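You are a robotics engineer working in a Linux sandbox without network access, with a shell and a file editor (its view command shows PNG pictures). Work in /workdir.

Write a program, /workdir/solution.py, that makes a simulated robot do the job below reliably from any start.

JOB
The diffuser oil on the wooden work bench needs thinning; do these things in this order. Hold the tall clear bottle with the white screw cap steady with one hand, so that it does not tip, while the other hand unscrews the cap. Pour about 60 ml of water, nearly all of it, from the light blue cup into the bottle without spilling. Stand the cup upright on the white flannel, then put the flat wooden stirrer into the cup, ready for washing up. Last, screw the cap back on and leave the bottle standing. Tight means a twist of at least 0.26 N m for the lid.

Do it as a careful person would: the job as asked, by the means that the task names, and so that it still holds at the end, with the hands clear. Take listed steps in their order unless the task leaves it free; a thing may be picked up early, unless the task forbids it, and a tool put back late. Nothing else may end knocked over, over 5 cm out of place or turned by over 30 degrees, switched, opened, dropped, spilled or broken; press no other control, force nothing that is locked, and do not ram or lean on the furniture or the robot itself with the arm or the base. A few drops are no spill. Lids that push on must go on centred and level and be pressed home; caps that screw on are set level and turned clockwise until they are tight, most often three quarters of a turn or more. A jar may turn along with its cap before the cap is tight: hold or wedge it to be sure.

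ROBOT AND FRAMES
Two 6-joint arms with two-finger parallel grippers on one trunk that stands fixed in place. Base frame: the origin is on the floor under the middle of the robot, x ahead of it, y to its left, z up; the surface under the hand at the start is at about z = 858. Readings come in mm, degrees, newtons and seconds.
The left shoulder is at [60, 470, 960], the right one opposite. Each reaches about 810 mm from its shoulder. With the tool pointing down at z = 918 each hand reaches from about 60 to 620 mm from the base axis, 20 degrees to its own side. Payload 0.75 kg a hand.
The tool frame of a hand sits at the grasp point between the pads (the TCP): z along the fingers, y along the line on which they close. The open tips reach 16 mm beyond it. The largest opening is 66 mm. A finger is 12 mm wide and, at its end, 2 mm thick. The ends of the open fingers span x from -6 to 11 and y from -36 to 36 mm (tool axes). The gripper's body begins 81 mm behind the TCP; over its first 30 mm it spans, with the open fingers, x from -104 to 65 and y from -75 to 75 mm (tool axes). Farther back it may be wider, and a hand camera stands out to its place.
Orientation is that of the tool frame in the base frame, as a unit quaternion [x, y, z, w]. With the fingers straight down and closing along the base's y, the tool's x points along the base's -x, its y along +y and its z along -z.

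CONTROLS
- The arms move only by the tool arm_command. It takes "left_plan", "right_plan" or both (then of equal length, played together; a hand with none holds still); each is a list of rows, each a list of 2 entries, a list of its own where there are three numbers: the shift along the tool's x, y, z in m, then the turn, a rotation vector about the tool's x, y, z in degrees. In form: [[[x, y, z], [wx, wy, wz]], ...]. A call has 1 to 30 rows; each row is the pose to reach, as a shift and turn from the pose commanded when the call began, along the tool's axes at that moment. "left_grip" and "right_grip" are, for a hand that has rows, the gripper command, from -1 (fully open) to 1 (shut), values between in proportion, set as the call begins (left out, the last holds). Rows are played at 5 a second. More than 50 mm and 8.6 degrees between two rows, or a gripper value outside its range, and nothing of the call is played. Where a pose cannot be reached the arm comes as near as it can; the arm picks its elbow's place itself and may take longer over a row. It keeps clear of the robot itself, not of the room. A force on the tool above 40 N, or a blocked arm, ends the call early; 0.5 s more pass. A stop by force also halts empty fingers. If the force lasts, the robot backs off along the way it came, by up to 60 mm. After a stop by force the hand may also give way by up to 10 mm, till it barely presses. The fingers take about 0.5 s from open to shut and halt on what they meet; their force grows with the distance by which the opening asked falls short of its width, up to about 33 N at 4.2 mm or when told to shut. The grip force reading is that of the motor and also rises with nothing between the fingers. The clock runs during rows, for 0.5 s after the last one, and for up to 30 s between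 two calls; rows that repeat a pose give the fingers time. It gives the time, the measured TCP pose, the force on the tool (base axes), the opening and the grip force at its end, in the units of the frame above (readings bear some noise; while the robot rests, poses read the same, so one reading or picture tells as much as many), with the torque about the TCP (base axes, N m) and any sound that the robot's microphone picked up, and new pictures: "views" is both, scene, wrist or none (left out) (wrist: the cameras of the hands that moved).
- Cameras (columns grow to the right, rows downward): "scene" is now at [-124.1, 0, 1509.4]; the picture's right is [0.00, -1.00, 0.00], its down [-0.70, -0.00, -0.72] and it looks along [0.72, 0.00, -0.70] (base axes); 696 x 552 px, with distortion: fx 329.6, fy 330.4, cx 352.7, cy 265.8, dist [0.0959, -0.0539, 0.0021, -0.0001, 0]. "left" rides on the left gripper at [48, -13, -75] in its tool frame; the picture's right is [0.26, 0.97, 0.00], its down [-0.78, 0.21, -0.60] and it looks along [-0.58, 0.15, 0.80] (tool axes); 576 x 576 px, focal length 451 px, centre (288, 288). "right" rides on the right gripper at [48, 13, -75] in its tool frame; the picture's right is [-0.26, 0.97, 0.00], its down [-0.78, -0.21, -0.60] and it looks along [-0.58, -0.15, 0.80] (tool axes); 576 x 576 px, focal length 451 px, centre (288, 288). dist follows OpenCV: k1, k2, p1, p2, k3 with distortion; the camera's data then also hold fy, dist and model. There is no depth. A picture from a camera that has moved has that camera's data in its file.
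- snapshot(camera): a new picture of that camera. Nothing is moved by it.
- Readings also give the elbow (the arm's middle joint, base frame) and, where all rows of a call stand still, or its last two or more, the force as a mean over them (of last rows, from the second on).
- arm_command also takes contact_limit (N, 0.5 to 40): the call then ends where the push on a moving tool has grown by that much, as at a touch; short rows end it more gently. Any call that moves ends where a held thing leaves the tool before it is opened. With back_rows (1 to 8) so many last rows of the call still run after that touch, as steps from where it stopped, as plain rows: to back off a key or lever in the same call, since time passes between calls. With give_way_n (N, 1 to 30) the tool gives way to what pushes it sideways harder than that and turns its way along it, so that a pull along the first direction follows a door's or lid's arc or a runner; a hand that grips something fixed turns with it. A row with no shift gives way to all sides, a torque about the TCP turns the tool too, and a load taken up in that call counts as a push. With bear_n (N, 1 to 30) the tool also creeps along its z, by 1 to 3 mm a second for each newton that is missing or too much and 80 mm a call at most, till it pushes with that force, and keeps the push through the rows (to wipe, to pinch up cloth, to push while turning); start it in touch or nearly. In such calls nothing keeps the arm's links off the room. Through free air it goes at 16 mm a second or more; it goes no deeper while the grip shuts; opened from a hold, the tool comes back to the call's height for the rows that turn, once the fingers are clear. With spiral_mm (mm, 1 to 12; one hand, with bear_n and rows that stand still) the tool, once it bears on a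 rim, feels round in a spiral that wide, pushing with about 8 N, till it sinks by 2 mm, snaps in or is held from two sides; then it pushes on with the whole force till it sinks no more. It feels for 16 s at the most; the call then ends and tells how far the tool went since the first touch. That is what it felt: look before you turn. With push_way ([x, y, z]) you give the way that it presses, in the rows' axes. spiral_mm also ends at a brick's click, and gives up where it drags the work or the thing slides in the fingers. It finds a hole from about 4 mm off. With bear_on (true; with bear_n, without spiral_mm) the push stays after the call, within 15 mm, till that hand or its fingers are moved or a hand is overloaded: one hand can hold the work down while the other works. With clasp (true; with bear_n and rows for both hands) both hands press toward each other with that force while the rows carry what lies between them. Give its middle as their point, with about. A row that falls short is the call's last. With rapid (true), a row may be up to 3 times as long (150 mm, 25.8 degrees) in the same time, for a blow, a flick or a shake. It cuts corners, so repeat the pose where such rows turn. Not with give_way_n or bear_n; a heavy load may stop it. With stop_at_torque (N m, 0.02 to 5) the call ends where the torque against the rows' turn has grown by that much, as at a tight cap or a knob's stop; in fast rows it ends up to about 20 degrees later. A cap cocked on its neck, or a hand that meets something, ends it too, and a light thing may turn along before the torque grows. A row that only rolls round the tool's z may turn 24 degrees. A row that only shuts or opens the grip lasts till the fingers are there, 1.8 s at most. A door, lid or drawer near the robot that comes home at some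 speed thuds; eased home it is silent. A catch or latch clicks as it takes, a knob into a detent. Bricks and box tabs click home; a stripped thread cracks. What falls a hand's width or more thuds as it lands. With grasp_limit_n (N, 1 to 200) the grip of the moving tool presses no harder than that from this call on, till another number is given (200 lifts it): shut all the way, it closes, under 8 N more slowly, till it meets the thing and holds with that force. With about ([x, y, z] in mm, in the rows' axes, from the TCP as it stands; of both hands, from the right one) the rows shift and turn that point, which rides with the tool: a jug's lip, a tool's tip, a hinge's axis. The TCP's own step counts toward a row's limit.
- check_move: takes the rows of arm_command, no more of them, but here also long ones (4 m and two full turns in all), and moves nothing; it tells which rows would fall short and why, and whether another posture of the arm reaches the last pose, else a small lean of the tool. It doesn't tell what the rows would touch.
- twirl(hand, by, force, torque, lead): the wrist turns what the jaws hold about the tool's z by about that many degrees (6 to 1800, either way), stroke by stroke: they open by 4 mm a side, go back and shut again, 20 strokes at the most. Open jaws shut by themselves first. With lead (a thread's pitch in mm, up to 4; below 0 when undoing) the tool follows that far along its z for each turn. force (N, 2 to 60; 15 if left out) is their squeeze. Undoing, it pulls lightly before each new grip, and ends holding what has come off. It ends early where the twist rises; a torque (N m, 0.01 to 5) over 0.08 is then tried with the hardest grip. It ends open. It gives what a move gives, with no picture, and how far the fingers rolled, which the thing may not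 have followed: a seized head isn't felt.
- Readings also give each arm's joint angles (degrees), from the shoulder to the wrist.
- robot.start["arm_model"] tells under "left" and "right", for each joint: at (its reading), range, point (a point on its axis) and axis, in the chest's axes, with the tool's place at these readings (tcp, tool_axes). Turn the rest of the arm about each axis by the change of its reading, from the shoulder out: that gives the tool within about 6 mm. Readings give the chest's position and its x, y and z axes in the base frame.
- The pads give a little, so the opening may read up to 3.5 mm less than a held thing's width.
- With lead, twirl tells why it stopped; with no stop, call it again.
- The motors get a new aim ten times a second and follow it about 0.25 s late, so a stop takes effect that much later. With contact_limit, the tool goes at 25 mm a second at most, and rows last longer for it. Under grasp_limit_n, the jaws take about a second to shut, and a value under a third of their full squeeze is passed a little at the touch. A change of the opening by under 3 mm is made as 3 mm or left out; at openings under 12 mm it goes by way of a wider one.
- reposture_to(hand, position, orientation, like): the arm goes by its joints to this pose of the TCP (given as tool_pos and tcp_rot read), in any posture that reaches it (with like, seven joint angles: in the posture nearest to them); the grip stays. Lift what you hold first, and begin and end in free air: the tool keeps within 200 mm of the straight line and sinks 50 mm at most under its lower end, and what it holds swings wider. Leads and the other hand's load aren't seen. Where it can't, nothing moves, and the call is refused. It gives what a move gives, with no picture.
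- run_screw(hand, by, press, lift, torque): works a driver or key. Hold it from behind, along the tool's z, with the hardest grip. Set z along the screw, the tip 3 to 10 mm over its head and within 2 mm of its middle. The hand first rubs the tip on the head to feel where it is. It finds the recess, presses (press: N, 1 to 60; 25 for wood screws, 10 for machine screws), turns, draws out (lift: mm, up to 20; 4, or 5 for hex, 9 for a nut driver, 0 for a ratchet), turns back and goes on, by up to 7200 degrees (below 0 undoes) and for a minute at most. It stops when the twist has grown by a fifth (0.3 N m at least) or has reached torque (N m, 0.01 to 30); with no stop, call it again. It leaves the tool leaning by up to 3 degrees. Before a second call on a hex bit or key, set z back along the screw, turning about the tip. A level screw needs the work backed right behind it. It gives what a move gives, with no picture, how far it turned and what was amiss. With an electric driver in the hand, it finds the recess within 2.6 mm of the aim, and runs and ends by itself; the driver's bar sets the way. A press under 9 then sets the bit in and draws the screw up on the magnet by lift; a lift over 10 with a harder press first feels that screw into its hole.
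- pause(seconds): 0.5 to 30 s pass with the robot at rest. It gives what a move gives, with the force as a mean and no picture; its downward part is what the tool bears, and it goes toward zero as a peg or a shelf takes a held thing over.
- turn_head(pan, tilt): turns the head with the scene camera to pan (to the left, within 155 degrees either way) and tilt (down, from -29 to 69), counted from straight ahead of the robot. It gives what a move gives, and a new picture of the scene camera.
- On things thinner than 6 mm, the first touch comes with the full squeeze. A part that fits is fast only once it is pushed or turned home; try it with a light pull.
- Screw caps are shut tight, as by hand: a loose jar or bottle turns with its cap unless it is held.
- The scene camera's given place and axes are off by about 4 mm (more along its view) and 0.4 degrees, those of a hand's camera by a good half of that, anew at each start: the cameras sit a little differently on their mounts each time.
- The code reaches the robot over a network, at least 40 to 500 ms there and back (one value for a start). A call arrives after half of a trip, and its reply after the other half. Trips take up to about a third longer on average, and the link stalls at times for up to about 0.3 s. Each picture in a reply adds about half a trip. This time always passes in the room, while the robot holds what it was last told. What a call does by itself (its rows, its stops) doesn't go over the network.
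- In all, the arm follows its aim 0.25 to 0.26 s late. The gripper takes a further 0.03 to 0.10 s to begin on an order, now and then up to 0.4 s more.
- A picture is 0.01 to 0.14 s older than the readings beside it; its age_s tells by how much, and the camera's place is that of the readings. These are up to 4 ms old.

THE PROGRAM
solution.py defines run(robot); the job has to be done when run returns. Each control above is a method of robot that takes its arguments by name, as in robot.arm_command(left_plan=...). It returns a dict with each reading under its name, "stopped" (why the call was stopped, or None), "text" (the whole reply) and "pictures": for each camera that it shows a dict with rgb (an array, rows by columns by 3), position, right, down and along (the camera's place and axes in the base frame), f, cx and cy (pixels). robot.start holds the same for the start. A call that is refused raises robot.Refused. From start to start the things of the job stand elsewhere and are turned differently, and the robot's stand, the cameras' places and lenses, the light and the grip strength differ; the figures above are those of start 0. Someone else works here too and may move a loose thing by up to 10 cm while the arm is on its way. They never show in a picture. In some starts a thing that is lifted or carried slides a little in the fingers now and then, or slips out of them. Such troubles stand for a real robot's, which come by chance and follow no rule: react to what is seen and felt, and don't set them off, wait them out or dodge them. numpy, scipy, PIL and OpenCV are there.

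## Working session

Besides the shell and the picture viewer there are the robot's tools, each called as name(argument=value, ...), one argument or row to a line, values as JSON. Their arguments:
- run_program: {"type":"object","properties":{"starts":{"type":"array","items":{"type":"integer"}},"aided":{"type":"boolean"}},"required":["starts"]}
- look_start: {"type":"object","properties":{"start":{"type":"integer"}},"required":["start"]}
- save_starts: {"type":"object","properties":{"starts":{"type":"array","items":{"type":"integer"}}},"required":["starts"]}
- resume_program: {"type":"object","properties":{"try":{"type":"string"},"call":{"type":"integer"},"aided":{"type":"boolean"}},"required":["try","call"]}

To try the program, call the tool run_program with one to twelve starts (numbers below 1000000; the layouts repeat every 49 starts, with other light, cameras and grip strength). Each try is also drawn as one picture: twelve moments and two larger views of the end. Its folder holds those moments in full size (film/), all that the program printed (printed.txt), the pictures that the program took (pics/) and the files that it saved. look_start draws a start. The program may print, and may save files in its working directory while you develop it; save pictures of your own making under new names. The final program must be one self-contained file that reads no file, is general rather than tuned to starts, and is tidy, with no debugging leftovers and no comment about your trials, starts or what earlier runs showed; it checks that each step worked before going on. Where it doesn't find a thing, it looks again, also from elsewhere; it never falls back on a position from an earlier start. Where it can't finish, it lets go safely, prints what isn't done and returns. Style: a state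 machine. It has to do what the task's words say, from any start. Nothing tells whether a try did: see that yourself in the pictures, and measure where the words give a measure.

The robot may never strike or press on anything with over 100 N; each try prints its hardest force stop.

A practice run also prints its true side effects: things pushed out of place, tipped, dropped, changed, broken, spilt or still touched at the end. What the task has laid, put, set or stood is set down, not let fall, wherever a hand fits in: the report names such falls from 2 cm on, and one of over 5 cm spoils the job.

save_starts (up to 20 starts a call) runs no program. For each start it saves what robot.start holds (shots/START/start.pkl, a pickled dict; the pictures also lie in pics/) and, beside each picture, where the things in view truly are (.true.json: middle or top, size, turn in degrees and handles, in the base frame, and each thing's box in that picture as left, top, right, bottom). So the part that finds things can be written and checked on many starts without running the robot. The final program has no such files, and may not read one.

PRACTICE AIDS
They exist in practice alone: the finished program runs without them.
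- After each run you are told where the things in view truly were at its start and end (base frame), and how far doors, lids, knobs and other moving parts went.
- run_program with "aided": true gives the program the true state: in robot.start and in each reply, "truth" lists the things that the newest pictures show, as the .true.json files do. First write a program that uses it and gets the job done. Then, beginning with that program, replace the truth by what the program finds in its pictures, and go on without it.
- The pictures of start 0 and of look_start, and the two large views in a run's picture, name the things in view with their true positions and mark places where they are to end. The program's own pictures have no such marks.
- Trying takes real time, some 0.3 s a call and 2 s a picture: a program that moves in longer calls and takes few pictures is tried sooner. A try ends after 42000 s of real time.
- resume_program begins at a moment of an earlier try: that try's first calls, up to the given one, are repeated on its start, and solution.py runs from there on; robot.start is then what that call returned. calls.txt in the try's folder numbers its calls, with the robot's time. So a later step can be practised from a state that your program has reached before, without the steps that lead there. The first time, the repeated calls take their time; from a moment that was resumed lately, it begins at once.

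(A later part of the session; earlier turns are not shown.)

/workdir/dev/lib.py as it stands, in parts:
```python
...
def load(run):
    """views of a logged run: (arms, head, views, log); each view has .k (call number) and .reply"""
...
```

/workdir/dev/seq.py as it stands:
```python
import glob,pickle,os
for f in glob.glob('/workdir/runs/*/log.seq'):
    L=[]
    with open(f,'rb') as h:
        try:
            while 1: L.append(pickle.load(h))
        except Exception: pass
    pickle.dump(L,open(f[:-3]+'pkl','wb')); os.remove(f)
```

run_program(
  starts=[535,490,532,537,493,498,509,527],
  aided=true,
)

```text
start 535: the program ran to its end; ended at 725 s after 309 calls; force stops 0; side effects: none; picture: runs/042_start535/film.png
truly, at the start (base frame, mm): diffuser oil bottle middle [452.0, 44.0, 971.0], turned -38.0 degrees; soaking beaker middle [566.0, 230.0, 907.0], turned 109.0 degrees; face flannel middle [526.0, -148.0, 867.0], its own corners [[443.0, -69.0, 867.0], [448.0, -226.0, 867.0], [605.0, -224.0, 867.0], [600.0, -67.0, 867.0]], 100% lying open; wooden stirrer middle [395.0, 254.0, 867.0], turned -66.0 degrees
truly, at the end (base frame, mm): diffuser oil bottle middle [433.0, 57.0, 971.0], turned -62.0 degrees; soaking beaker middle [524.0, -149.0, 912.0], turned 65.0 degrees; face flannel middle [526.0, -148.0, 867.0], its own corners [[443.0, -69.0, 867.0], [448.0, -226.0, 867.0], [605.0, -224.0, 867.0], [600.0, -67.0, 867.0]], 100% lying open; wooden stirrer middle [503.0, -136.0, 952.0], turned -31.0 degrees
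truly, parts that move: stud press lever turns from 0 (shut) to 32 (open) degrees: -0 at the start, -0 to -0 on the way, -0 at the end; electric toothbrush power button slides from 0 (shut) to 3 (open) mm: -0 at the start, -0 to -0 on the way, -0 at the end; stud press ram slides from 0 (shut) to 37 (open) mm: 0 at the start, 0 to 0 on the way, 0 at the end; battery charger switch slides from 0 (shut) to 14 (open) mm: 0 at the start, 0 to 0 on the way, 0 at the end; right bench unit top drawer slides from 0 (shut) to 504 (open) mm: 0 at the start, 0 to 0 on the way, 0 at the end; hot towel cabinet door turns from 0 (shut) to 88 (open) degrees: 0 at the start, 0 to 0 on the way, 0 at the end; left bench unit top drawer slides from 0 (shut) to 504 (open) mm: 0 at the start, 0 to 0 on the way, 0 at the end
Trouble in putting the stirrer into the cup: the left arm was stopped: stopped in row 7 (left hand): the held thing left the tool; the commanded pose is now the measured one

start 490: the program ran to its end; ended at 603 s after 281 calls; force stops 0; side effects: none; picture: runs/042_start490/film.png
truly, at the start (base frame, mm): diffuser oil bottle middle [488.0, 181.0, 967.0], turned -166.0 degrees; soaking beaker middle [410.0, 404.0, 903.0], turned -110.0 degrees; face flannel middle [435.0, -187.0, 863.0], its own corners [[351.0, -110.0, 863.0], [358.0, -267.0, 863.0], [515.0, -262.0, 863.0], [508.0, -105.0, 863.0]], 100% lying open; wooden stirrer middle [295.0, 185.0, 863.0], turned 111.0 degrees; lid middle [488.0, 181.0, 1062.0], turned -166.0 degrees; make-up brush middle [573.0, 460.0, 867.0], turned -74.0 degrees; spare brush head middle [559.0, 584.0, 868.0], turned -96.0 degrees; stud press lever middle [680.0, -296.0, 1088.0], turned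 to -0.0 degrees (shut 0.0, open 32.0); rechargeable battery middle [600.0, 313.0, 871.0], turned -86.0 degrees
truly, at the end (base frame, mm): diffuser oil bottle middle [464.0, 55.0, 967.0], turned 173.0 degrees; soaking beaker middle [423.0, -174.0, 908.0], turned 162.0 degrees; face flannel middle [435.0, -187.0, 863.0], its own corners [[351.0, -110.0, 863.0], [358.0, -267.0, 863.0], [515.0, -262.0, 863.0], [508.0, -105.0, 863.0]], 100% lying open; wooden stirrer middle [401.0, -161.0, 948.0], turned -31.0 degrees; stud press lever middle [680.0, -296.0, 1088.0], turned to -0.0 degrees (shut 0.0, open 32.0); make-up brush middle [573.0, 460.0, 867.0], turned -74.0 degrees; spare brush head middle [559.0, 584.0, 868.0], turned -96.0 degrees
truly, parts that move: stud press lever turns from 0 (shut) to 32 (open) degrees: -0 at the start, -0 to -0 on the way, -0 at the end; stud press ram slides from 0 (shut) to 37 (open) mm: 0 at the start, 0 to 0 on the way, 0 at the end; hot towel cabinet door turns from 0 (shut) to 88 (open) degrees: 0 at the start, 0 to 0 on the way, 0 at the end; electric toothbrush power button slides from 0 (shut) to 3 (open) mm: -0 at the start, -0 to -0 on the way, -0 at the end; battery tester test button slides from 0 (shut) to 3 (open) mm: -0 at the start, -0 to -0 on the way, -0 at the end; label printer print button slides from 0 (shut) to 3 (open) mm: -0 at the start, -0 to -0 on the way, -0 at the end; battery charger switch slides from 0 (shut) to 14 (open) mm: 0 at the start, 0 to 0 on the way, 0 at the end; right bench unit top drawer slides from 0 (shut) to 504 (open) mm: 0 at the start, 0 to 0 on the way, 0 at the end

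start 532: the program ran to its end; ended at 566 s after 271 calls; force stops 0; side effects: none; picture: runs/042_start532/film.png
truly, at the start (base frame, mm): diffuser oil bottle middle [476.0, 6.0, 960.0], turned 161.0 degrees; soaking beaker middle [456.0, 168.0, 896.0], turned -33.0 degrees; face flannel middle [392.0, -287.0, 856.0], its own corners [[317.0, -200.0, 856.0], [306.0, -357.0, 856.0], [462.0, -371.0, 856.0], [474.0, -214.0, 856.0]], 100% lying open; wooden stirrer middle [378.0, 214.0, 856.0], turned -89.0 degrees; stud press lever middle [622.0, -424.0, 1081.0], turned to -0.0 degrees (shut 0.0, open 32.0); leather tab middle [557.0, -461.0, 858.0], turned -104.0 degrees; leather tab middle [561.0, -361.0, 858.0], turned -84.0 degrees; spare brush head middle [604.0, 465.0, 861.0], turned -102.0 degrees; stud press ram middle [688.0, -427.0, 970.0], slid to 0.0 (shut 0.0, open 37.0); make-up brush middle [604.0, 339.0, 860.0], turned -80.0 degrees
truly, at the end (base frame, mm): diffuser oil bottle middle [471.0, 6.0, 960.0], turned 132.0 degrees; soaking beaker middle [390.0, -284.0, 901.0], turned -91.0 degrees; face flannel middle [392.0, -287.0, 856.0], its own corners [[317.0, -200.0, 856.0], [306.0, -357.0, 856.0], [462.0, -371.0, 856.0], [474.0, -214.0, 856.0]], 100% lying open; wooden stirrer middle [386.0, -259.0, 941.0], turned -78.0 degrees; stud press lever middle [622.0, -424.0, 1081.0], turned to -0.0 degrees (shut 0.0, open 32.0); leather tab middle [557.0, -461.0, 858.0], turned -104.0 degrees
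truly, parts that move: stud press lever turns from 0 (shut) to 32 (open) degrees: -0 at the start, -0 to -0 on the way, -0 at the end; stud press ram slides from 0 (shut) to 37 (open) mm: 0 at the start, 0 to 0 on the way, 0 at the end; hot towel cabinet door turns from 0 (shut) to 88 (open) degrees: 0 at the start, 0 to 0 on the way, 0 at the end; electric toothbrush power button slides from 0 (shut) to 3 (open) mm: -0 at the start, -0 to -0 on the way, -0 at the end; battery charger switch slides from 0 (shut) to 14 (open) mm: 0 at the start, 0 to 0 on the way, 0 at the end; battery tester test button slides from 0 (shut) to 3 (open) mm: -0 at the start, -0 to -0 on the way, -0 at the end; left bench unit top drawer slides from 0 (shut) to 504 (open) mm: 0 at the start, 0 to 0 on the way, 0 at the end; bench cupboard door turns from 0 (shut) to 100 (open) degrees: 0 at the start, 0 to 0 on the way, 0 at the end

start 537: the program ran to its end; ended at 696 s after 294 calls; force stops 0; side effects: none; picture: runs/042_start537/film.png
truly, at the start (base frame, mm): diffuser oil bottle middle [374.0, 8.0, 963.0], turned 166.0 degrees; soaking beaker middle [402.0, 272.0, 899.0], turned 130.0 degrees; face flannel middle [360.0, -163.0, 859.0], its own corners [[285.0, -77.0, 859.0], [275.0, -234.0, 859.0], [431.0, -247.0, 859.0], [442.0, -90.0, 859.0]], 100% lying open; wooden stirrer middle [279.0, 160.0, 859.0], turned 80.0 degrees; stud press lever middle [592.0, -300.0, 1084.0], turned to -0.0 degrees (shut 0.0, open 32.0); leather tab middle [526.0, -337.0, 861.0], turned -104.0 degrees; make-up brush middle [571.0, 464.0, 863.0], turned -80.0 degrees; spare brush head middle [570.0, 589.0, 864.0], turned -102.0 degrees; hot towel cabinet door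 middle [678.0, -548.0, 987.0], turned to 0.0 degrees (shut 0.0, open 88.0); sponge middle [614.0, -400.0, 873.0]; rechargeable battery middle [581.0, 315.0, 867.0], turned -92.0 degrees; stud press ram middle [657.0, -302.0, 973.0], slid to 0.0 (shut 0.0, open 37.0); face flannel middle [563.0, -659.0, 859.0], its own corners [[485.0, -602.0, 859.0], [481.0, -700.0, 859.0], [639.0, -713.0, 859.0], [643.0, -615.0, 859.0]], 100% lying open; leather tab middle [530.0, -237.0, 861.0], turned -84.0 degrees; rechargeable battery middle [579.0, 287.0, 867.0], turned -92.0 degrees
truly, at the end (base frame, mm): diffuser oil bottle middle [367.0, 10.0, 963.0], turned 158.0 degrees; soaking beaker middle [360.0, -164.0, 904.0], turned 50.0 degrees; face flannel middle [360.0, -163.0, 859.0], its own corners [[285.0, -77.0, 859.0], [275.0, -234.0, 859.0], [431.0, -247.0, 859.0], [442.0, -90.0, 859.0]], 100% lying open; wooden stirrer middle [339.0, -150.0, 944.0], turned -34.0 degrees; stud press lever middle [592.0, -300.0, 1084.0], turned to -0.0 degrees (shut 0.0, open 32.0); make-up brush middle [571.0, 464.0, 863.0], turned -80.0 degrees; leather tab middle [526.0, -337.0, 861.0], turned -104.0 degrees
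truly, parts that move: stud press lever turns from 0 (shut) to 32 (open) degrees: -0 at the start, -0 to -0 on the way, -0 at the end; hot towel cabinet door turns from 0 (shut) to 88 (open) degrees: 0 at the start, 0 to 0 on the way, 0 at the end; stud press ram slides from 0 (shut) to 37 (open) mm: 0 at the start, 0 to 0 on the way, 0 at the end; hot towel cabinet switch slides from 0 (shut) to 14 (open) mm: 0 at the start, 0 to 0 on the way, 0 at the end; electric toothbrush power button slides from 0 (shut) to 3 (open) mm: -0 at the start, -0 to -0 on the way, -0 at the end; label printer print button slides from 0 (shut) to 3 (open) mm: -0 at the start, -0 to -0 on the way, -0 at the end; battery tester test button slides from 0 (shut) to 3 (open) mm: -0 at the start, -0 to -0 on the way, -0 at the end; right bench unit top drawer slides from 0 (shut) to 504 (open) mm: 0 at the start, 0 to 0 on the way, 0 at the end
Trouble in putting the stirrer into the cup: the left arm cannot reach where it has to go

start 493: the program ran to its end; ended at 581 s after 257 calls; force stops 0; side effects: none; picture: runs/042_start493/film.png
truly, at the start (base frame, mm): diffuser oil bottle middle [525.0, -37.0, 974.0], turned -173.0 degrees; soaking beaker middle [421.0, 330.0, 910.0], turned -129.0 degrees; face flannel middle [422.0, -234.0, 871.0], its own corners [[352.0, -144.0, 871.0], [332.0, -300.0, 871.0], [488.0, -322.0, 871.0], [508.0, -166.0, 871.0]], 100% lying open; wooden stirrer middle [399.0, 84.0, 871.0], turned 33.0 degrees; stud press lever middle [645.0, -384.0, 1095.0], turned to -0.0 degrees (shut 0.0, open 32.0); leather tab middle [577.0, -418.0, 872.0], turned -108.0 degrees; leather tab middle [587.0, -318.0, 872.0], turned -88.0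 degrees
truly, at the end (base frame, mm): diffuser oil bottle middle [520.0, -34.0, 974.0], turned -179.0 degrees; soaking beaker middle [421.0, -234.0, 915.0], turned 133.0 degrees; face flannel middle [422.0, -234.0, 871.0], its own corners [[352.0, -143.0, 871.0], [332.0, -300.0, 871.0], [488.0, -322.0, 871.0], [508.0, -166.0, 871.0]], 100% lying open; wooden stirrer middle [443.0, -248.0, 956.0], turned 148.0 degrees; stud press lever middle [645.0, -384.0, 1095.0], turned to -0.0 degrees (shut 0.0, open 32.0); leather tab middle [577.0, -418.0, 872.0], turned -108.0 degrees
truly, parts that move: stud press lever turns from 0 (shut) to 32 (open) degrees: -0 at the start, -0 to -0 on the way, -0 at the end; stud press ram slides from 0 (shut) to 37 (open) mm: 0 at the start, 0 to 0 on the way, 0 at the end; hot towel cabinet door turns from 0 (shut) to 88 (open) degrees: 0 at the start, 0 to 0 on the way, 0 at the end; electric toothbrush power button slides from 0 (shut) to 3 (open) mm: -0 at the start, -0 to -0 on the way, -0 at the end; battery tester test button slides from 0 (shut) to 3 (open) mm: -0 at the start, -0 to -0 on the way, -0 at the end; right bench unit top drawer slides from 0 (shut) to 504 (open) mm: 0 at the start, 0 to 0 on the way, 0 at the end; bench cupboard door turns from 0 (shut) to 100 (open) degrees: 0 at the start, 0 to 0 on the way, 0 at the end; label printer print button slides from 0 (shut) to 3 (open) mm: -0 at the start, -0 to -0 on the way, -0 at the end

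start 498: the program ran to its end; ended at 622 s after 254 calls; force stops 0; side effects: none; picture: runs/042_start498/film.png
truly, at the start (base frame, mm): diffuser oil bottle middle [444.0, -65.0, 968.0], turned -108.0 degrees; soaking beaker middle [442.0, 326.0, 904.0], turned 34.0 degrees; face flannel middle [414.0, -224.0, 865.0], its own corners [[330.0, -146.0, 865.0], [337.0, -303.0, 865.0], [494.0, -300.0, 865.0], [487.0, -143.0, 865.0]], 100% lying open; wooden stirrer middle [334.0, 219.0, 865.0], turned -113.0 degrees; spare brush head middle [542.0, 546.0, 869.0], turned -96.0 degrees; make-up brush middle [556.0, 422.0, 869.0], turned -74.0 degrees; stud press lever middle [659.0, -335.0, 1089.0], turned to -0.0 degrees (shut 0.0, open 32.0); leather tab middle [597.0, -379.0, 866.0], turned -98.0 degrees; lid middle [444.0, -65.0, 1063.0], turned -108.0 degrees; wide-tooth comb middle [623.0, 525.0, 864.0], turned -80.0 degrees; rechargeable battery middle [581.0, 275.0, 873.0], turned -86.0 degrees; flower brooch middle [562.0, 693.0, 871.0], turned -86.0 degrees
truly, at the end (base frame, mm): diffuser oil bottle middle [442.0, -67.0, 968.0], turned -104.0 degrees; soaking beaker middle [413.0, -226.0, 909.0], turned -52.0 degrees; face flannel middle [414.0, -224.0, 865.0], its own corners [[330.0, -146.0, 865.0], [336.0, -303.0, 865.0], [494.0, -300.0, 865.0], [487.0, -143.0, 865.0]], 100% lying open; wooden stirrer middle [395.0, -209.0, 950.0], turned -42.0 degrees; stud press lever middle [659.0, -335.0, 1089.0], turned to -0.0 degrees (shut 0.0, open 32.0); spare brush head middle [542.0, 546.0, 869.0], turned -96.0 degrees; make-up brush middle [556.0, 422.0, 869.0], turned -74.0 degrees
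truly, parts that move: stud press lever turns from 0 (shut) to 32 (open) degrees: -0 at the start, -0 to -0 on the way, -0 at the end; stud press ram slides from 0 (shut) to 37 (open) mm: 0 at the start, 0 to 0 on the way, 0 at the end; hot towel cabinet door turns from 0 (shut) to 88 (open) degrees: 0 at the start, 0 to 0 on the way, 0 at the end; electric toothbrush power button slides from 0 (shut) to 3 (open) mm: -0 at the start, -0 to -0 on the way, -0 at the end; battery tester test button slides from 0 (shut) to 3 (open) mm: -0 at the start, -0 to -0 on the way, -0 at the end; label printer print button slides from 0 (shut) to 3 (open) mm: -0 at the start, -0 to -0 on the way, -0 at the end; right bench unit top drawer slides from 0 (shut) to 504 (open) mm: 0 at the start, 0 to 0 on the way, 0 at the end; hot towel cabinet switch slides from 0 (shut) to 14 (open) mm: 0 at the start, 0 to 0 on the way, 0 at the end

start 509: the program ran to its end; ended at 756 s after 329 calls; force stops 0; side effects: none; picture: runs/042_start509/film.png
truly, at the start (base frame, mm): diffuser oil bottle middle [510.0, -386.0, 973.0], turned 93.0 degrees; soaking beaker middle [567.0, 33.0, 909.0], turned 68.0 degrees; face flannel middle [408.0, -536.0, 870.0], its own corners [[338.0, -445.0, 870.0], [318.0, -601.0, 870.0], [473.0, -625.0, 870.0], [494.0, -469.0, 870.0]], 100% lying open; wooden stirrer middle [466.0, -19.0, 870.0], turned -110.0 degrees; lid middle [510.0, -386.0, 1068.0], turned 93.0 degrees; stud press lever middle [630.0, -687.0, 1094.0], turned to -0.0 degrees (shut 0.0, open 32.0); label roll middle [613.0, -514.0, 882.0], turned -96.0 degrees; leather tab middle [572.0, -621.0, 871.0], turned -88.0 degrees; electric toothbrush middle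 [659.0, -358.0, 974.0], turned -96.0 degrees
truly, at the end (base frame, mm): diffuser oil bottle middle [507.0, -385.0, 973.0], turned 33.0 degrees; soaking beaker middle [405.0, -536.0, 914.0], turned -1.0 degrees; face flannel middle [408.0, -536.0, 870.0], its own corners [[338.0, -445.0, 870.0], [318.0, -601.0, 870.0], [473.0, -625.0, 870.0], [494.0, -469.0, 870.0]], 100% lying open; wooden stirrer middle [404.0, -562.0, 955.0], turned 89.0 degrees; lid middle [507.0, -385.0, 1068.0], turned 19.0 degrees; stud press lever middle [630.0, -687.0, 1094.0], turned to -0.0 degrees (shut 0.0, open 32.0)
truly, parts that move: stud press lever turns from 0 (shut) to 32 (open) degrees: -0 at the start, -0 to -0 on the way, -0 at the end; electric toothbrush power button slides from 0 (shut) to 3 (open) mm: -0 at the start, -0 to -0 on the way, -0 at the end; stud press ram slides from 0 (shut) to 37 (open) mm: 0 at the start, 0 to 0 on the way, 0 at the end; label printer print button slides from 0 (shut) to 3 (open) mm: -0 at the start, -0 to -0 on the way, -0 at the end; ultrasonic cleaner start button slides from 0 (shut) to 3 (open) mm: -0 at the start, -0 to -0 on the way, -0 at the end; battery tester test button slides from 0 (shut) to 3 (open) mm: -0 at the start, -0 to -0 on the way, -0 at the end; ultraviolet steriliser start button slides from 0 (shut) to 3 (open) mm: -0 at the start, -0 to -0 on the way, -0 at the end; battery charger switch slides from 0 (shut) to 14 (open) mm: 0 at the start, 0 to 0 on the way, 0 at the end
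Trouble in unscrewing the cap: the fingers have missed the bottle

start 527: the program ran to its end; ended at 794 s after 319 calls; force stops 0; side effects: none; picture: runs/042_start527/film.png
truly, at the start (base frame, mm): diffuser oil bottle middle [488.0, -35.0, 962.0], turned 65.0 degrees; soaking beaker middle [494.0, 93.0, 898.0], turned 96.0 degrees; face flannel middle [404.0, -364.0, 859.0], its own corners [[324.0, -283.0, 859.0], [323.0, -440.0, 859.0], [480.0, -443.0, 859.0], [481.0, -286.0, 858.0]], 100% lying open; wooden stirrer middle [311.0, 24.0, 858.0], turned 73.0 degrees; stud press lever middle [643.0, -486.0, 1083.0], turned to -0.0 degrees (shut 0.0, open 32.0); spare brush head middle [566.0, 400.0, 863.0], turned -99.0 degrees; leather tab middle [578.0, -427.0, 860.0], turned -81.0 degrees; leather tab middle [580.0, -527.0, 860.0], turned -101.0 degrees; signet ring middle [569.0, 597.0, 866.0], turned -69.0 degrees; flower brooch middle [592.0, 546.0, 865.0], turned -89.0 degrees; trinket dish middle [591.0, 603.0, 864.0], turned -89.0 degrees; tap aerator middle [611.0, 594.0, 868.0], turned -89.0 degrees; make-up brush middle [574.0, 275.0, 863.0], turned -77.0 degrees; label roll middle [605.0, -316.0, 871.0], turned -89.0 degrees; stud press ram middle [709.0, -484.0, 973.0], slid to 0.0 (shut 0.0, open 37.0)
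truly, at the end (base frame, mm): diffuser oil bottle middle [487.0, -37.0, 962.0], turned 78.0 degrees; soaking beaker middle [401.0, -365.0, 903.0], turned 37.0 degrees; face flannel middle [404.0, -364.0, 858.0], its own corners [[324.0, -283.0, 859.0], [323.0, -440.0, 859.0], [480.0, -443.0, 859.0], [481.0, -286.0, 858.0]], 100% lying open; wooden stirrer middle [414.0, -386.0, 944.0], turned 123.0 degrees; stud press lever middle [643.0, -486.0, 1083.0], turned to -0.0 degrees (shut 0.0, open 32.0)
truly, parts that move: stud press lever turns from 0 (shut) to 32 (open) degrees: -0 at the start, -0 to -0 on the way, -0 at the end; stud press ram slides from 0 (shut) to 37 (open) mm: 0 at the start, 0 to 0 on the way, 0 at the end; label printer print button slides from 0 (shut) to 3 (open) mm: -0 at the start, -0 to -0 on the way, -0 at the end; electric toothbrush power button slides from 0 (shut) to 3 (open) mm: -0 at the start, -0 to -0 on the way, -0 at the end; battery charger switch slides from 0 (shut) to 14 (open) mm: 0 at the start, 0 to 0 on the way, 0 at the end; ultraviolet steriliser start button slides from 0 (shut) to 3 (open) mm: -0 at the start, -0 to -0 on the way, -0 at the end; ultrasonic cleaner start button slides from 0 (shut) to 3 (open) mm: -0 at the start, -0 to -0 on the way, -0 at the end; battery tester test button slides from 0 (shut) to 3 (open) mm: -0 at the start, -0 to -0 on the way, -0 at the end
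Trouble in unscrewing the cap: the bottle is not where it was expected
Trouble in setting the cap on the bottle: the cap is out of reach
```

```bash
cd /workdir/dev; python seq.py >/dev/null; for r in ../runs/042*; do echo "-- $r"; grep -E "HOLD.*(cup|cap)|hanging|TROUBLE| hook " $r/say.txt | sed 's/  */ /g; s/\[ /[/g; s/HOLD //' | cut -c1-125; done
```

```text
-- ../runs/042_start490
 78 take_cap_off cap xz [-6.3 25.1] pitch 45 open 36.10 err [0.1 1.2 3.7] tilt 1 1
 83 put cap xz [-6.2 24.9] pitch 45 open 36.10 err [0.9 1.7 4.6] tilt 0 1
 103 pick cup xz [-6.2 38.7] pitch 32 open 58.00
 111 sight_up cup xz [-6.1 39. ] pitch 33 open 58.00
 118 put cup xz [-6.2 38.9] pitch 33 open 58.00
 210 pick cap xz [-5. 23.2] pitch 45 open 36.10 err [0.3 2.1 4.3] tilt 0 0
 223 set_cap_on cap xz [-4.6 23.2] pitch 45 open 36.10 err [0.5 0.9 4.2] tilt 0 0
 225 hook True [462.0, 66.0, 1086.0] y73.0 t17; [467.0, 55.0, 967.0] y176.0 t0 [466.0, 56.0, 1066.0] y73.0 t0; [467.0, 55.0, 
-- ../runs/042_start493
 66 take_cap_off cap xz [-5.6 24.3] pitch 33 open 35.70 err [-1.8 3.1 1.8] tilt 0 0
 72 put cap xz [-5.6 24.3] pitch 33 open 35.70 err [-1.5 0.8 0.1] tilt 1 0
 92 pick cup xz [-7.1 39.2] pitch 33 open 58.50
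 94 put cup xz [-6.9 39.3] pitch 33 open 58.50
 113 pick cup xz [-6.6 38.5] pitch 33 open 58.50
 120 sight_up cup xz [-6.6 38.5] pitch 33 open 58.50
 127 put cup xz [-6.6 38.5] pitch 32 open 58.50
 187 pick cap xz [-4.7 23.5] pitch 33 open 36.30 err [-1. 0.8 -0.1] tilt 0 0
 199 set_cap_on cap xz [-4.8 23.7] pitch 33 open 36.30 err [-1.6 1.9 1.2] tilt 0 1
 201 hook True [517.0, -47.0, 1093.0] y96.0 t16; [523.0, -36.0, 974.0] y-162.0 t0 [522.0, -37.0, 1077.0] y95.0 t0; [523.0, -3
-- ../runs/042_start498
 58 take_cap_off cap xz [-3.5 24.5] pitch 45 open 36.00 err [2.9 3.6 -0.5] tilt 0 0
 64 put cap xz [-3.6 24.6] pitch 44 open 35.70 err [2.3 1.2 -0.7] tilt 1 1
 83 pick cup xz [-7.6 38.4] pitch 33 open 58.80
 85 put cup xz [-8. 38.] pitch 33 open 58.80
 105 pick cup xz [-7.4 38.5] pitch 33 open 57.90
 113 sight_up cup xz [-7.4 38.6] pitch 33 open 57.90
 120 put cup xz [-7.7 38.7] pitch 34 open 57.90
 181 pick cap xz [-3.5 22.6] pitch 45 open 36.30 err [2.8 2.6 -0.7] tilt 0 0
 194 set_cap_on cap xz [-8.2 25.2] pitch 37 open 36.30 err [5.2 5.8 -4. ] tilt 7 0
 196 hook True [438.0, -80.0, 1087.0] y61.0 t24; [441.0, -64.0, 968.0] y-99.0 t0 [440.0, -67.0, 1077.0] y62.0 t8; [441.0, -65
-- ../runs/042_start509
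 33 TROUBLE Trouble('the fingers have missed the bottle')
 107 take_cap_off cap xz [-0.8 24.9] pitch 46 open 36.00 err [4.3 0.4 0.1] tilt 1 0
 112 put cap xz [-1.1 24.8] pitch 45 open 36.00 err [3.8 2.3 1.5] tilt 0 1
 133 pick cup xz [-6.3 39.2] pitch 33 open 58.00
 142 sight_up cup xz [-6.4 39.3] pitch 33 open 58.00
 150 put cup xz [-6.4 39.4] pitch 33 open 58.00
 239 pick cap xz [-2.7 24.1] pitch 45 open 36.00 err [4.1 1.7 0.4] tilt 0 0
 252 set_cap_on cap xz [-2.8 24.3] pitch 45 open 36.00 err [2.2 0.2 -1. ] tilt 0 0
 254 hook True [339.0, -218.0, 1093.0] y11.0 t16; [343.0, -209.0, 973.0] y116.0 t0 [345.0, -208.0, 1073.0] y13.0 t1; [344.0, 
-- ../runs/042_start527
 50 TROUBLE Trouble('the bottle is not where it was expected')
 103 take_cap_off cap xz [-4.2 24.7] pitch 45 open 35.80 err [1.3 -4.6 -4.5] tilt 0 1
 108 put cap xz [-4.3 24.7] pitch 46 open 35.80 err [0.8 -3.8 -5. ] tilt 1 1
 129 pick cup xz [-6.8 39.3] pitch 33 open 59.20
 138 sight_up cup xz [-6.8 39.3] pitch 33 open 59.20
 146 put cup xz [-6. 38.8] pitch 33 open 58.90
 194 TROUBLE Cramped('the cap is out of reach')
 227 pick cap xz [-3.9 23.4] pitch 58 open 36.20 err [-0.4 -3.7 -5.4] tilt 0 0
 240 set_cap_on cap xz [-4. 23.6] pitch 59 open 36.20 err [0.9 -3.8 -4.9] tilt 1 0
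 242 hook True [396.0, -173.0, 1081.0] y-46.0 t16; [392.0, -162.0, 962.0] y58.0 t1 [393.0, -162.0, 1063.0] y-47.0 t1; [392.0,
-- ../runs/042_start532
 66 take_cap_off cap xz [-4.7 23.8] pitch 31 open 36.00 err [0.9 -2.4 1.3] tilt 2 1
 71 put cap xz [-5. 23.8] pitch 32 open 36.00 err [-0.3 0.8 3.7] tilt 0 1
 90 pick cup xz [-6.6 38.8] pitch 32 open 58.80
 98 sight_up cup xz [-4.9 38.2] pitch 33 open 57.60
 102 put cup xz [-5. 38.] pitch 33 open 57.60
 120 pick cup xz [-7.5 39.6] pitch 34 open 57.90 err [-11.3 -62.1 490.2] tilt 2 None
 125 put cup xz [-7.7 39.3] pitch 33 open 57.90 err [55.1 -286.7 496.3] tilt 1 None
 186 pick cap xz [-4. 23.3] pitch 45 open 36.30 err [0.5 0.5 4.7] tilt 0 0
 199 set_cap_on cap xz [-3.6 23.2] pitch 44 open 36.30 err [0.7 -2.6 1.2] tilt 1 0
 202 hook False [464.0, 10.0, 1081.0] y122.0 t19; [475.0, 6.0, 960.0] y167.0 t0 [473.0, 6.0, 1082.0] y123.0 t3; [476.0, 7.0, 
 204 hook True [466.0, 12.0, 1080.0] y122.0 t18; [475.0, 7.0, 960.0] y166.0 t0 [476.0, 8.0, 1062.0] y123.0 t1; [476.0, 7.0, 9
-- ../runs/042_start535
 66 take_cap_off cap xz [-1.8 24. ] pitch 45 open 35.80 err [4. 0.9 3.3] tilt 0 1
 71 put cap xz [-1.4 25.6] pitch 44 open 35.60 err [6.3 2.5 5.4] tilt 1 2
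 90 pick cup xz [-7.7 36.7] pitch 33 open 58.60
 98 sight_up cup xz [-6.6 37.6] pitch 33 open 58.60
 102 put cup xz [-6.1 37.3] pitch 33 open 58.10
 130 hanging [1.8 1.8 -13.8 0.7 0.4 0.4] 0.96
 130 pick cup xz [-7.5 54.4] pitch 31 open 59.60
 136 put cup xz [-8.3 52.7] pitch 31 open 59.60
 166 TROUBLE Trouble('the left arm was stopped: stopped in row 7 (left hand): the held thing left the tool; the commanded pos
 237 pick cap xz [-4.3 24.4] pitch 46 open 35.80 err [5.5 3.3 4.7] tilt 1 0
 250 set_cap_on cap xz [-6.7 27.9] pitch 43 open 35.80 err [4.2 1. 2.9] tilt 3 4
 252 hook True [442.0, 52.0, 1091.0] y-93.0 t16; [451.0, 46.0, 971.0] y-29.0 t0 [451.0, 48.0, 1073.0] y-91.0 t1; [451.0, 47.0
-- ../runs/042_start537
 67 take_cap_off cap xz [-3.5 24.7] pitch 45 open 35.60 err [-0.7 0.2 0.8] tilt 1 1
 74 put cap xz [-3.6 26.1] pitch 45 open 35.60 err [-1.3 1.4 -2.3] tilt 0 1
 94 pick cup xz [-6. 38.7] pitch 33 open 58.70
 102 sight_up cup xz [-5.9 38.8] pitch 33 open 58.70
 109 put cup xz [-6. 38.8] pitch 33 open 58.70
 144 TROUBLE Cramped('the left arm cannot reach where it has to go')
 223 pick cap xz [-5.1 22.9] pitch 46 open 36.00 err [0.4 2.1 -2.6] tilt 1 1
 236 set_cap_on cap xz [-4.6 22.7] pitch 45 open 36.00 err [0. 0.1 0.8] tilt 1 1
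 238 hook True [371.0, 18.0, 1082.0] y141.0 t16; [373.0, 9.0, 963.0] y165.0 t0 [373.0, 9.0, 1063.0] y140.0 t1; [373.0, 9.0, 9
```

```bash
cd /workdir/dev; ./S 042_start509 24 36; ./S 042_start498 180 215;  ./S 042_start537 136 146; ./S 042_start527 190 200; for r in ../runs/042*; do grep stride $r/say.txt | tail -1 | sed 's/  */ /g'| cut -c1-120; done; python - <<'EOF'
import pickle
L=pickle.load(open('/workdir/runs/042_start509/log.pkl','rb'))
for i in (32,33): print(L[i][2]['left_grip_width'],L[i][2]['right_grip_width'])
EOF
```

```text
-- 042_start509
 24 == find_things 122s
 24 locate cup [568.3 35.2 866.9] 0.74 
 24 locate bottle [ 513.8 -383.9 867.8] 0.45 
 24 locate stirrer [467.1 -16.6 866.7] 0.95 
 24 locate flannel [ 410.8 -533.3 869.1] 0.82 
 24 == unscrew 152s
 24 == make_room 152s
 27 locate bottle [ 513.6 -382.6 867.9] 0.80 [-0.2 1.3 0.1]
 29 fit_near fit [ 0.5 -0.4 -0.7 0. -0. 0.2] 0.92 
 31 fit_near fit [ 0. 0.1 0. 0. -0. -0.5] 0.82 
 33 TROUBLE Trouble('the fingers have missed the bottle')
 33 shut1371 < pick1377 < make_room1862
 33 == recover 200s
-- 042_start498
 181 fit held cap [ 0.4 -0. -0. -0.2 0.2 0. ] 0.76
 181 HOLD pick cap xz [-3.5 22.6] pitch 45 open 36.30 err [ 2.8 2.6 -0.7] tilt 0 0
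 186 locate bottle [445.7 -60.2 859.1] 1.00 [1.1 0.6 1.6]
 188 fit_near fit [-0.8 0.1 -0.5 -0. 0. 0.6] 0.83 
 190 fit_near fit [ 0.2 0.3 -0.4 -0. 0. -1.6] 0.87 
 192 shut left bottle 37.50 [0.5 0.3 1.3 0.1 0. 0.1]
 194 fit held cap [ 1.3 -0. -3.4 0.4 7.5 -0.6] 0.73
 194 HOLD set_cap_on cap xz [-8.2 25.2] pitch 37 open 36.30 err [ 5.2 5.8 -4. ] tilt 7 0
 196 hook True [438.0, -80.0, 1087.0] y61.0 t24; [441.0, -64.0, 968.0] y-99.0 t0 [440.0, -67.0, 1077.0] y62.0 t8; [441.0, -65
 203 == tighten 835s
 206 straddle_cap held cap [-1.6 0.9 2.6 -0.1 -0.6 0. ] 0.82
 208 stride 0.26 -0.19 [441.0, -65.0, 1066.0] y22.0 t0; [442.0, -64.0, 968.0] y-98.0 t0
 209 stride 0.07 -0.15 [441.0, -65.0, 1066.0] y22.0 t0; [442.0, -64.0, 968.0] y-98.0 t0
 210 stride 0.17 -0.11 [442.0, -65.0, 1066.0] y22.0 t0; [442.0, -64.0, 968.0] y-98.0 t0
 211 stride 0.26 -0.14 [442.0, -65.0, 1066.0] y22.0 t0; [442.0, -64.0, 968.0] y-98.0 t0
 213 shut right cap 36.30 [-0.4 -0.7 -0.9 -0.1 -0. -0.4]
 214 stride 0.30 0.04 [442.0, -65.0, 1066.0] y2.0 t0; [442.0, -64.0, 968.0] y-98.0 t0
 215 stride 0.06 -0.05 [442.0, -65.0, 1066.0] y-18.0 t0; [442.0, -64.0, 968.0] y-98.0 t0
-- 042_start537
 136 fit held stirrer [-0.6 -0.3 0.9 -0.1 -2.8 -0.8] 0.57
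 136 fit held stirrer [ 1.3 -0.1 5.4 -0.1 0.4 0.8] 0.25
 136 fit held stirrer [ 5.6 -0.1 0.5 0.2 1.7 0.3] 0.32
 136 fit held stirrer [ 4.2 -0.2 4.9 0.2 1.3 0.3] 0.31
 136 fit held stirrer [ 5.4 0.2 0.5 -0.1 -0.2 0.1] 0.45
 136 fit held stirrer [ 3. 0.2 -2.9 -0. -3.9 -0.5] 0.48
 136 fit held stirrer [-0.6 -0.3 0.9 -0.1 -2.8 -0.8] 0.57
 136 fit held stirrer [-4. 0.4 0.7 0.1 0.7 -0.3] 0.39
 136 fit held stirrer [ 4.2 0. -8.9 0.2 -0.5 -1.2] 0.30
 136 fit held stirrer [ 1. 0.2 1.3 -0. 2.2 -0.7] 0.23
 136 fit held stirrer [ 4. 0.1 6.8 -0.1 3.8 -0.6] 0.30
 136 fit held stirrer [ 5.6 0.2 7.4 -0.1 3.8 -0.7] 0.40
 136 HOLD pick stirrer xz [-47.7 21.7] pitch 108 open 10.90 err [ 0.4 0.4 -3. ] tilt 3 0
 143 locate cup [ 360.1 -167. 861. ] 0.86 [-0.8 -0.8 -1.1]
 143 sight_up fit [ 0. -0.1 0. 0. -0. -0. ] 0.95 
 144 fit held stirrer [ 2.6 -0.3 -5.9 -0.2 4.3 -0.4] 0.60
 144 fit held stirrer [ 2.2 -0.2 5.5 0.1 -1.6 1.1] 0.31
 144 fit held stirrer [-0.7 -0.3 5.9 0.2 3.1 1.2] 0.34
 144 fit held stirrer [ 0. -0.1 -0.2 -0. -0.8 0.3] 0.30
 144 fit held stirrer [ 2.5 0.3 -5.6 -0.3 -1.5 0.1] 0.42
 144 fit held stirrer [-1.4 0.1 0.9 -0. -2.6 0.1] 0.53
 144 fit held stirrer [ 2.6 -0.3 -5.9 -0.2 4.3 -0.4] 0.60
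 144 fit held stirrer [-2.3 -0.4 -1.9 0.1 5.3 -0.4] 0.59
 144 fit held stirrer [ 1.3 0. 1.5 -0. 3. -0.2] 0.28
 144 fit held stirrer [-6.9 0.2 9.4 0.2 4. -0.1] 0.34
 144 fit held stirrer [ 5.7 0.4 9.1 -0.1 5.1 0.1] 0.37
 144 fit held stirrer [ 5.6 0.4 9. -0.1 4.8 -0. ] 0.46
 144 HOLD sight_up stirrer xz [-52.2 23.7] pitch 104 open 10.90 err [-0.1 1. -0.9] tilt 73 77
 144 sight_up held stirrer [-0.2 -2.8 -0.3 -5.4 4.2 1.2] 0.60
 144 TROUBLE Cramped('the left arm cannot reach where it has to go')
 144 move865 < line871 < dip_stirrer1793
 144 == recover 630s
-- 042_start527
 190 == dip_stirrer 830s
 194 locate cup [ 401. -369.7 855.2] 0.84 [-0.6 -1. -0.1]
 194 inspect True
 194 == set_cap_on 839s
 194 TROUBLE Cramped('the cap is out of reach')
 194 surround1349 < pick1376 < fetch1393 < set_cap_on1804
 194 == recover 840s
 273 stride 1.11 -0.72 [466.0, 56.0, 1062.0] y159.0 t1; [465.0, 56.0, 967.0] y173.0 t0
 250 stride 0.73 -0.38 [517.0, -38.0, 1070.0] y166.0 t1; [519.0, -37.0, 975.0] y-180.0 t1
 247 stride 1.10 -1.02 [439.0, -68.0, 1064.0] y105.0 t1; [440.0, -67.0, 969.0] y-104.0 t1
 301 stride 1.36 -0.66 [341.0, -207.0, 1068.0] y78.0 t0; [341.0, -207.0, 973.0] y92.0 t0
 288 stride 1.09 -0.60 [390.0, -166.0, 1057.0] y30.0 t1; [391.0, -166.0, 962.0] y46.0 t1
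 263 stride 0.76 -0.60 [472.0, 7.0, 1055.0] y180.0 t0; [471.0, 7.0, 960.0] y133.0 t0
 301 stride 0.59 -0.29 [453.0, 44.0, 1066.0] y-34.0 t1; [451.0, 44.0, 971.0] y-62.0 t1
 286 stride 0.83 -0.23 [372.0, 9.0, 1059.0] y-139.0 t2; [370.0, 10.0, 964.0] y157.0 t2
66.1 66.1
66.1 32.5
```

```bash
cd /workdir/dev; python fits.py 042_start498 500 2 181 194
```

```text
(no output)
```

View /workdir/m.png

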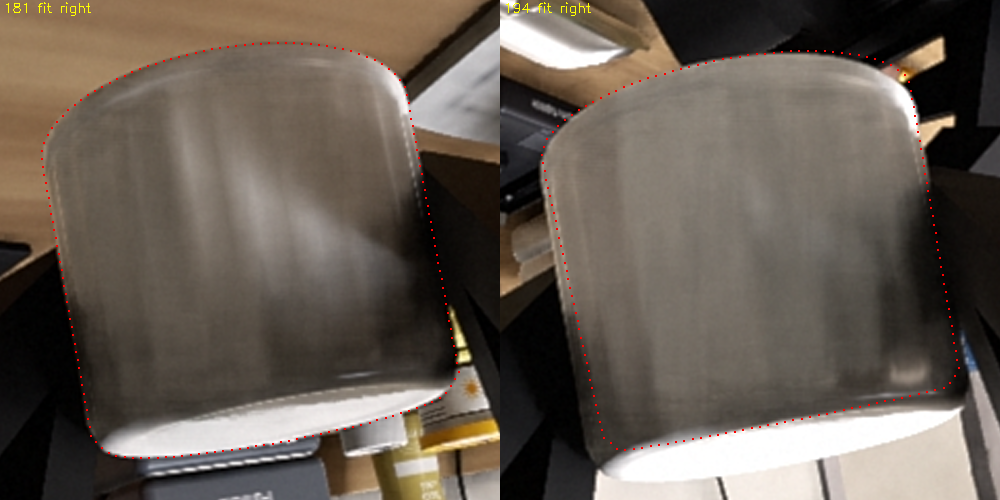

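```bash
cd /workdir/dev; cat lib.py; cat t26.py; cat t36.py | head -40; cat fits.py
```

```text
import os
os.environ['OMP_NUM_THREADS']='1'; os.environ['OPENBLAS_NUM_THREADS']='1'
import glob,sys
_here=os.path.dirname(os.path.abspath(__file__))
for _f in sorted(glob.glob(_here+'/[a-z]_*.py'))+[_here+'/devlog.py']:
    exec(compile(open(_f).read(),_f,'exec'))
def load(run):
    """views of a logged run: (arms, head, views, log); each view has .k (call number) and .reply"""
    log=pickle.load(open(run+'/log.pkl','rb'))
    arms={h:Arm(h,log[0][2]) for h in HANDS}; head=Head(); views=[]
    for k,(n,kw,r) in enumerate(log):
        for a in arms.values():
            if a.name+'_joint angles' in r: a.note(r)
        for c,p in r['pictures'].items():
            v=View(p,head if c=='scene' else arms[c]); v.k=k; v.reply=r; v.cam=c; views.append(v)
    return arms,head,views,log
from PIL import Image
def prep(run):
    arms,head,views,log=load(run); cs=[*arms.values(),head]
    if os.path.exists(run+'/cal.pkl'):
        errs,X=pickle.load(open(run+'/cal.pkl','rb'))
        for c,e in zip(cs,errs): c.error=e
    else:
        X=calibrate(views[3:23],cs); pickle.dump(([c.error for c in cs],X),open(run+'/cal.pkl','wb'))
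    for v in views: v.place()
    balance(views[3:23],860.)
    return arms,head,views,log,X
def crop(v,pts,size=384,img=None,hull=True,pad=1.4):
    px=v.project(pts); c=(px.min(0)+px.max(0))/2; r=max(20,(px.max(0)-px.min(0)).max()/2*pad)
    if r>288: c=np.array([288,288.]); r=288
    s=size/(2*r); M=np.array([[s,0,size/2-s*c[0]],[0,s,size/2-s*c[1]]])
    if img is None: img=v.rgb
    elif img.ndim==2: img=np.repeat((np.nan_to_num(img,nan=.3)*255).astype(np.uint8)[...,None],3,2)
    o=cv2.warpAffine(img,M,(size,size),flags=cv2.INTER_CUBIC)
    if hull: px=v.project(outline(v,pts)[0]@pts)
    for p in px*s+M[:,2]: cv2.circle(o,(int(round(p[0])),int(round(p[1]))),1,(255,0,0),-1)
    return o
def sheet(ims,cols,name='../m.png'):
    ims=list(ims)+[np.zeros_like(ims[0])]*(-len(ims)%cols)
    Image.fromarray(np.vstack([np.hstack(ims[i:i+cols]) for i in range(0,len(ims),cols)])).save(name)
def resumed(run,base):
    """views of a resumed run, with the calibration of the base run"""
    arms,head,_,_,_=prep('/workdir/runs/'+base); log=pickle.load(open('/workdir/runs/'+run+'/log.pkl','rb')); views=[]
    for k,(n,kw,r) in enumerate(log):
        for a in arms.values():
            if a.name+'_joint angles' in r: a.note(r)
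        for c,p in r['pictures'].items():
            v=View(p,head if c=='scene' else arms[c]); v.k=k; v.reply=r; v.cam=c; views.append(v)
    return arms,head,views,log
NAMES={'bottle':'oil bottle','cup':'beaker','stirrer':'stirrer','flannel':'flannel'}
def tru(log,n):
    for _,_,r in log[:26]:
        for t in r.get('truth',[]):
            if NAMES[n] in t['name'] and (n!='flannel' or min(np.ptp(np.array(t['corners'])[:,:2],axis=0))>140): return t
def world(run):
    f='/workdir/runs/'+run+'/things.pkl'
    arms,head,views,log,X=prep('/workdir/runs/'+run); views=views[3:23]
    T=[Cup(),Bottle(),Stirrer(),Flannel()]
    if not os.path.exists(f):
        z=np.percentile(X[(X[:,0]>200)&(X[:,0]<800)&(abs(X[:,2]-860)<30),2],20)
        pickle.dump([locate(t,views,level_grid((170,-700),(730,700),z),4)[0] for t in T],open(f,'wb'))
    for t,p in zip(T,pickle.load(open(f,'rb'))): t.pose=p
    return arms,head,views,log,T
class Run:
    """a logged job run: .job(state) restores a checkpoint, .view(J,k) rebuilds the picture of call k"""
    def __init__(s,name): s.name=name; s.log=pickle.load(open(f'/workdir/runs/{name}/log.pkl','rb'))
    def job(s,state): return restore(None,f'{s.name}/ck_{state}.pkl')[0]
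    def at(s,J,k):
        for j in range(k,-1,-1):
            if 'left_joint angles' in s.log[j][2]:
                for a in J.arms.values(): a.note(s.log[j][2]); a.goal=a.joints
                return
    def view(s,J,k):
        s.at(J,k); (c,p),=s.log[k][2]['pictures'].items(); return View(p,J.arms.get(c,J.head))
    def truth(s,k,name):
        for j in range(k,-1,-1):
            t=truth(s.log[j][2],name)
            if t: return t
def six(a,b): d=np.linalg.inv(a)@b; return np.r_[d[:3,3],Rot.from_matrix(d[:3,:3]).as_rotvec(degrees=True)]
from lib import *
from multiprocessing import Pool
T={'cap':Cap(),'cup':Cup(),'bottle':Bottle(),'stirrer':Stirrer()}; th=sys.argv[1]; kinds=sys.argv[2].split(',')
if len(sys.argv)>3: exec(sys.argv[3])
def f(file):
    out=[]
    for c in restore(None,'sets/'+file):
        if c['thing']!=th or c['kind'] not in kinds or c['tilt']>8: continue
        rng=np.random.default_rng(c['k']); t=T[th]; t0=time.process_time()
        if c['kind']=='check_hold': g=nudged(c['true'],rng.normal(size=6)*[2.5,.3,2.5,.3,1.5,0]); p,s=fit_held(t,[c['view']],g,[5,.2,5,.3,3,.3])
        elif c['kind']=='fit_near': t.pose=nudged(c['true'],rng.normal(size=6)*[1.5,1.5,1,0,0,0]); p,s=t.fit_near(c['view'])
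        else: g=nudged(c['true'],rng.normal(size=6)*[1.5,1.5,1.5,0,0,0]); p,s=fit_held(t,[c['view']],g,[2,2,2,.3,.3,0])
        e=apply(np.linalg.inv(c['true'])@p,UP*c['h'])-UP*c['h']
        out.append((c['run'],c['k'],c['kind'],e,np.degrees(np.arccos(min(1,p[2,2])))-c['tilt'],s,time.process_time()-t0,crop(c['view'],apply(p,np.concatenate(t.shapes)),250,pad=1.25)))
    return out
with Pool(2) as p: A=sum(p.map(f,sorted(os.listdir('../runs/sets')),1),[])
for kind in kinds:
    B=[a for a in A if a[2]==kind]; E=np.array([a[3] for a in B]); n=np.linalg.norm(E-np.median(E,0),axis=1)
    print(kind,len(B),'med',np.median(E,0),'err',np.percentile(n,[50,90,97,100]),'tilt',np.percentile(np.abs([a[4] for a in B]),[50,90,97,100]),'share',np.percentile([a[5]*100 for a in B],[0,3,10,50]),'%.2fs'%np.mean([a[6] for a in B]))
A.sort(key=lambda a:-np.linalg.norm(a[3])-abs(a[4])/2)
for a in A[:12]: cv2.putText(a[7],'%s %d %s %.0f %.2f'%(a[0][9:],a[1],a[3].round().astype(int),a[4],a[5]),(2,12),0,.42,(255,255,0),1)
sheet([a[7] for a in A[:12]],6)
from lib import *
from multiprocessing import Pool
def f(name):
    R=Run(name); out=[]; L=[l.split() for l in open(f'../runs/{name}/say.txt')]
    J=R.job('pour')
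    for i,w in enumerate(L):
        k=int(w[0])
        if w[1:3]==['locate','flannel'] and k>30 and R.log[k-1][0]=='snapshot': ks=[k,k-1]
        elif w[1:4]==['sight_up','held','cup']: ks=[j for j in range(k-7,k) if R.log[j][0] in('snapshot','turn_head')][-3:][::-1]
        else: continue
        V=[R.view(J,j) for j in ks]; arm=V[1].carrier.other; R.at(J,k); t0=time.process_time()
        p,s=fit_hanging(J.cup,V,arm.pose); h=np.linalg.inv(p)@arm.pose
        im=crop(V[1],apply(p,J.cup.shapes[0]),200,pad=1.6); txt='%s %d %s %d %.2f'%(name[9:],len(V),h[:3,3].round().astype(int),np.degrees(np.arctan2(-h[2,2],h[0,2])),s)
        cv2.putText(im,txt,(2,12),0,.4,(255,255,0),1); out.append((im,time.process_time()-t0))
    return out
with Pool(2) as p: A=sum(p.map(f,[f'039_start{s}' for s in range(40,49)]+[f'038_start{s}' for s in (22,32,34,35,36,38,39)],1),[])
print(np.mean([a[1] for a in A])); sheet([a[0] for a in A],7)
import sys,pickle,numpy as np,cv2
from PIL import Image
# usage: fits.py run size cols k1 k2 ...   (k = call number of a logged fit, or pK for the raw picture of call K)
run='/workdir/runs/'+sys.argv[1]; size=int(sys.argv[2]); cols=int(sys.argv[3])
log=pickle.load(open(run+'/log.pkl','rb')); F=pickle.load(open(run+'/fits.pkl','rb')); ims=[]
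def put(o,t): cv2.putText(o,t,(3,12),0,.45,(255,255,0),1); ims.append(o)
for a in sys.argv[4:]:
    if a[0]=='p':
        for c,p in log[int(a[1:])][2]['pictures'].items(): put(cv2.resize(np.asarray(p['rgb'],np.uint8),(size,size),interpolation=cv2.INTER_AREA),a+c)
        continue
    by={}
    for k,tag,vs in F:
        if k==int(a):
            for t,px in vs: by.setdefault(t,[]).append((tag,px))
    for (k,c),l in by.items():
        if any(t!='loc' for t,_ in l): l=[x for x in l if x[0]!='loc']
        img=np.asarray(log[k][2]['pictures'][c]['rgb'],np.uint8); px=np.concatenate([p for _,p in l]); q=np.clip(px,0,img.shape[1::-1])
        m=(q.min(0)+q.max(0))/2; r=max(25,np.ptp(q,axis=0).max()*.6)
        if r>288: m=np.array([288,288.]); r=288
        s=size/2/r; M=np.array([[s,0,size/2-s*m[0]],[0,s,size/2-s*m[1]]]); o=cv2.warpAffine(img,M,(size,size),flags=cv2.INTER_CUBIC)
        for p in (px*s+M[:,2])[::1 if s>1 else 2]: cv2.rectangle(o,(int(p[0]),int(p[1])),(int(p[0])+1,int(p[1])+1),(255,0,0),-1)
        put(o,f'{a} {l[0][0]} {c}')
ims+=[np.zeros_like(ims[0])]*(-len(ims)%cols)
Image.fromarray(np.vstack([np.hstack(ims[i:i+cols]) for i in range(0,len(ims),cols)])).save('/workdir/m.png')
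```

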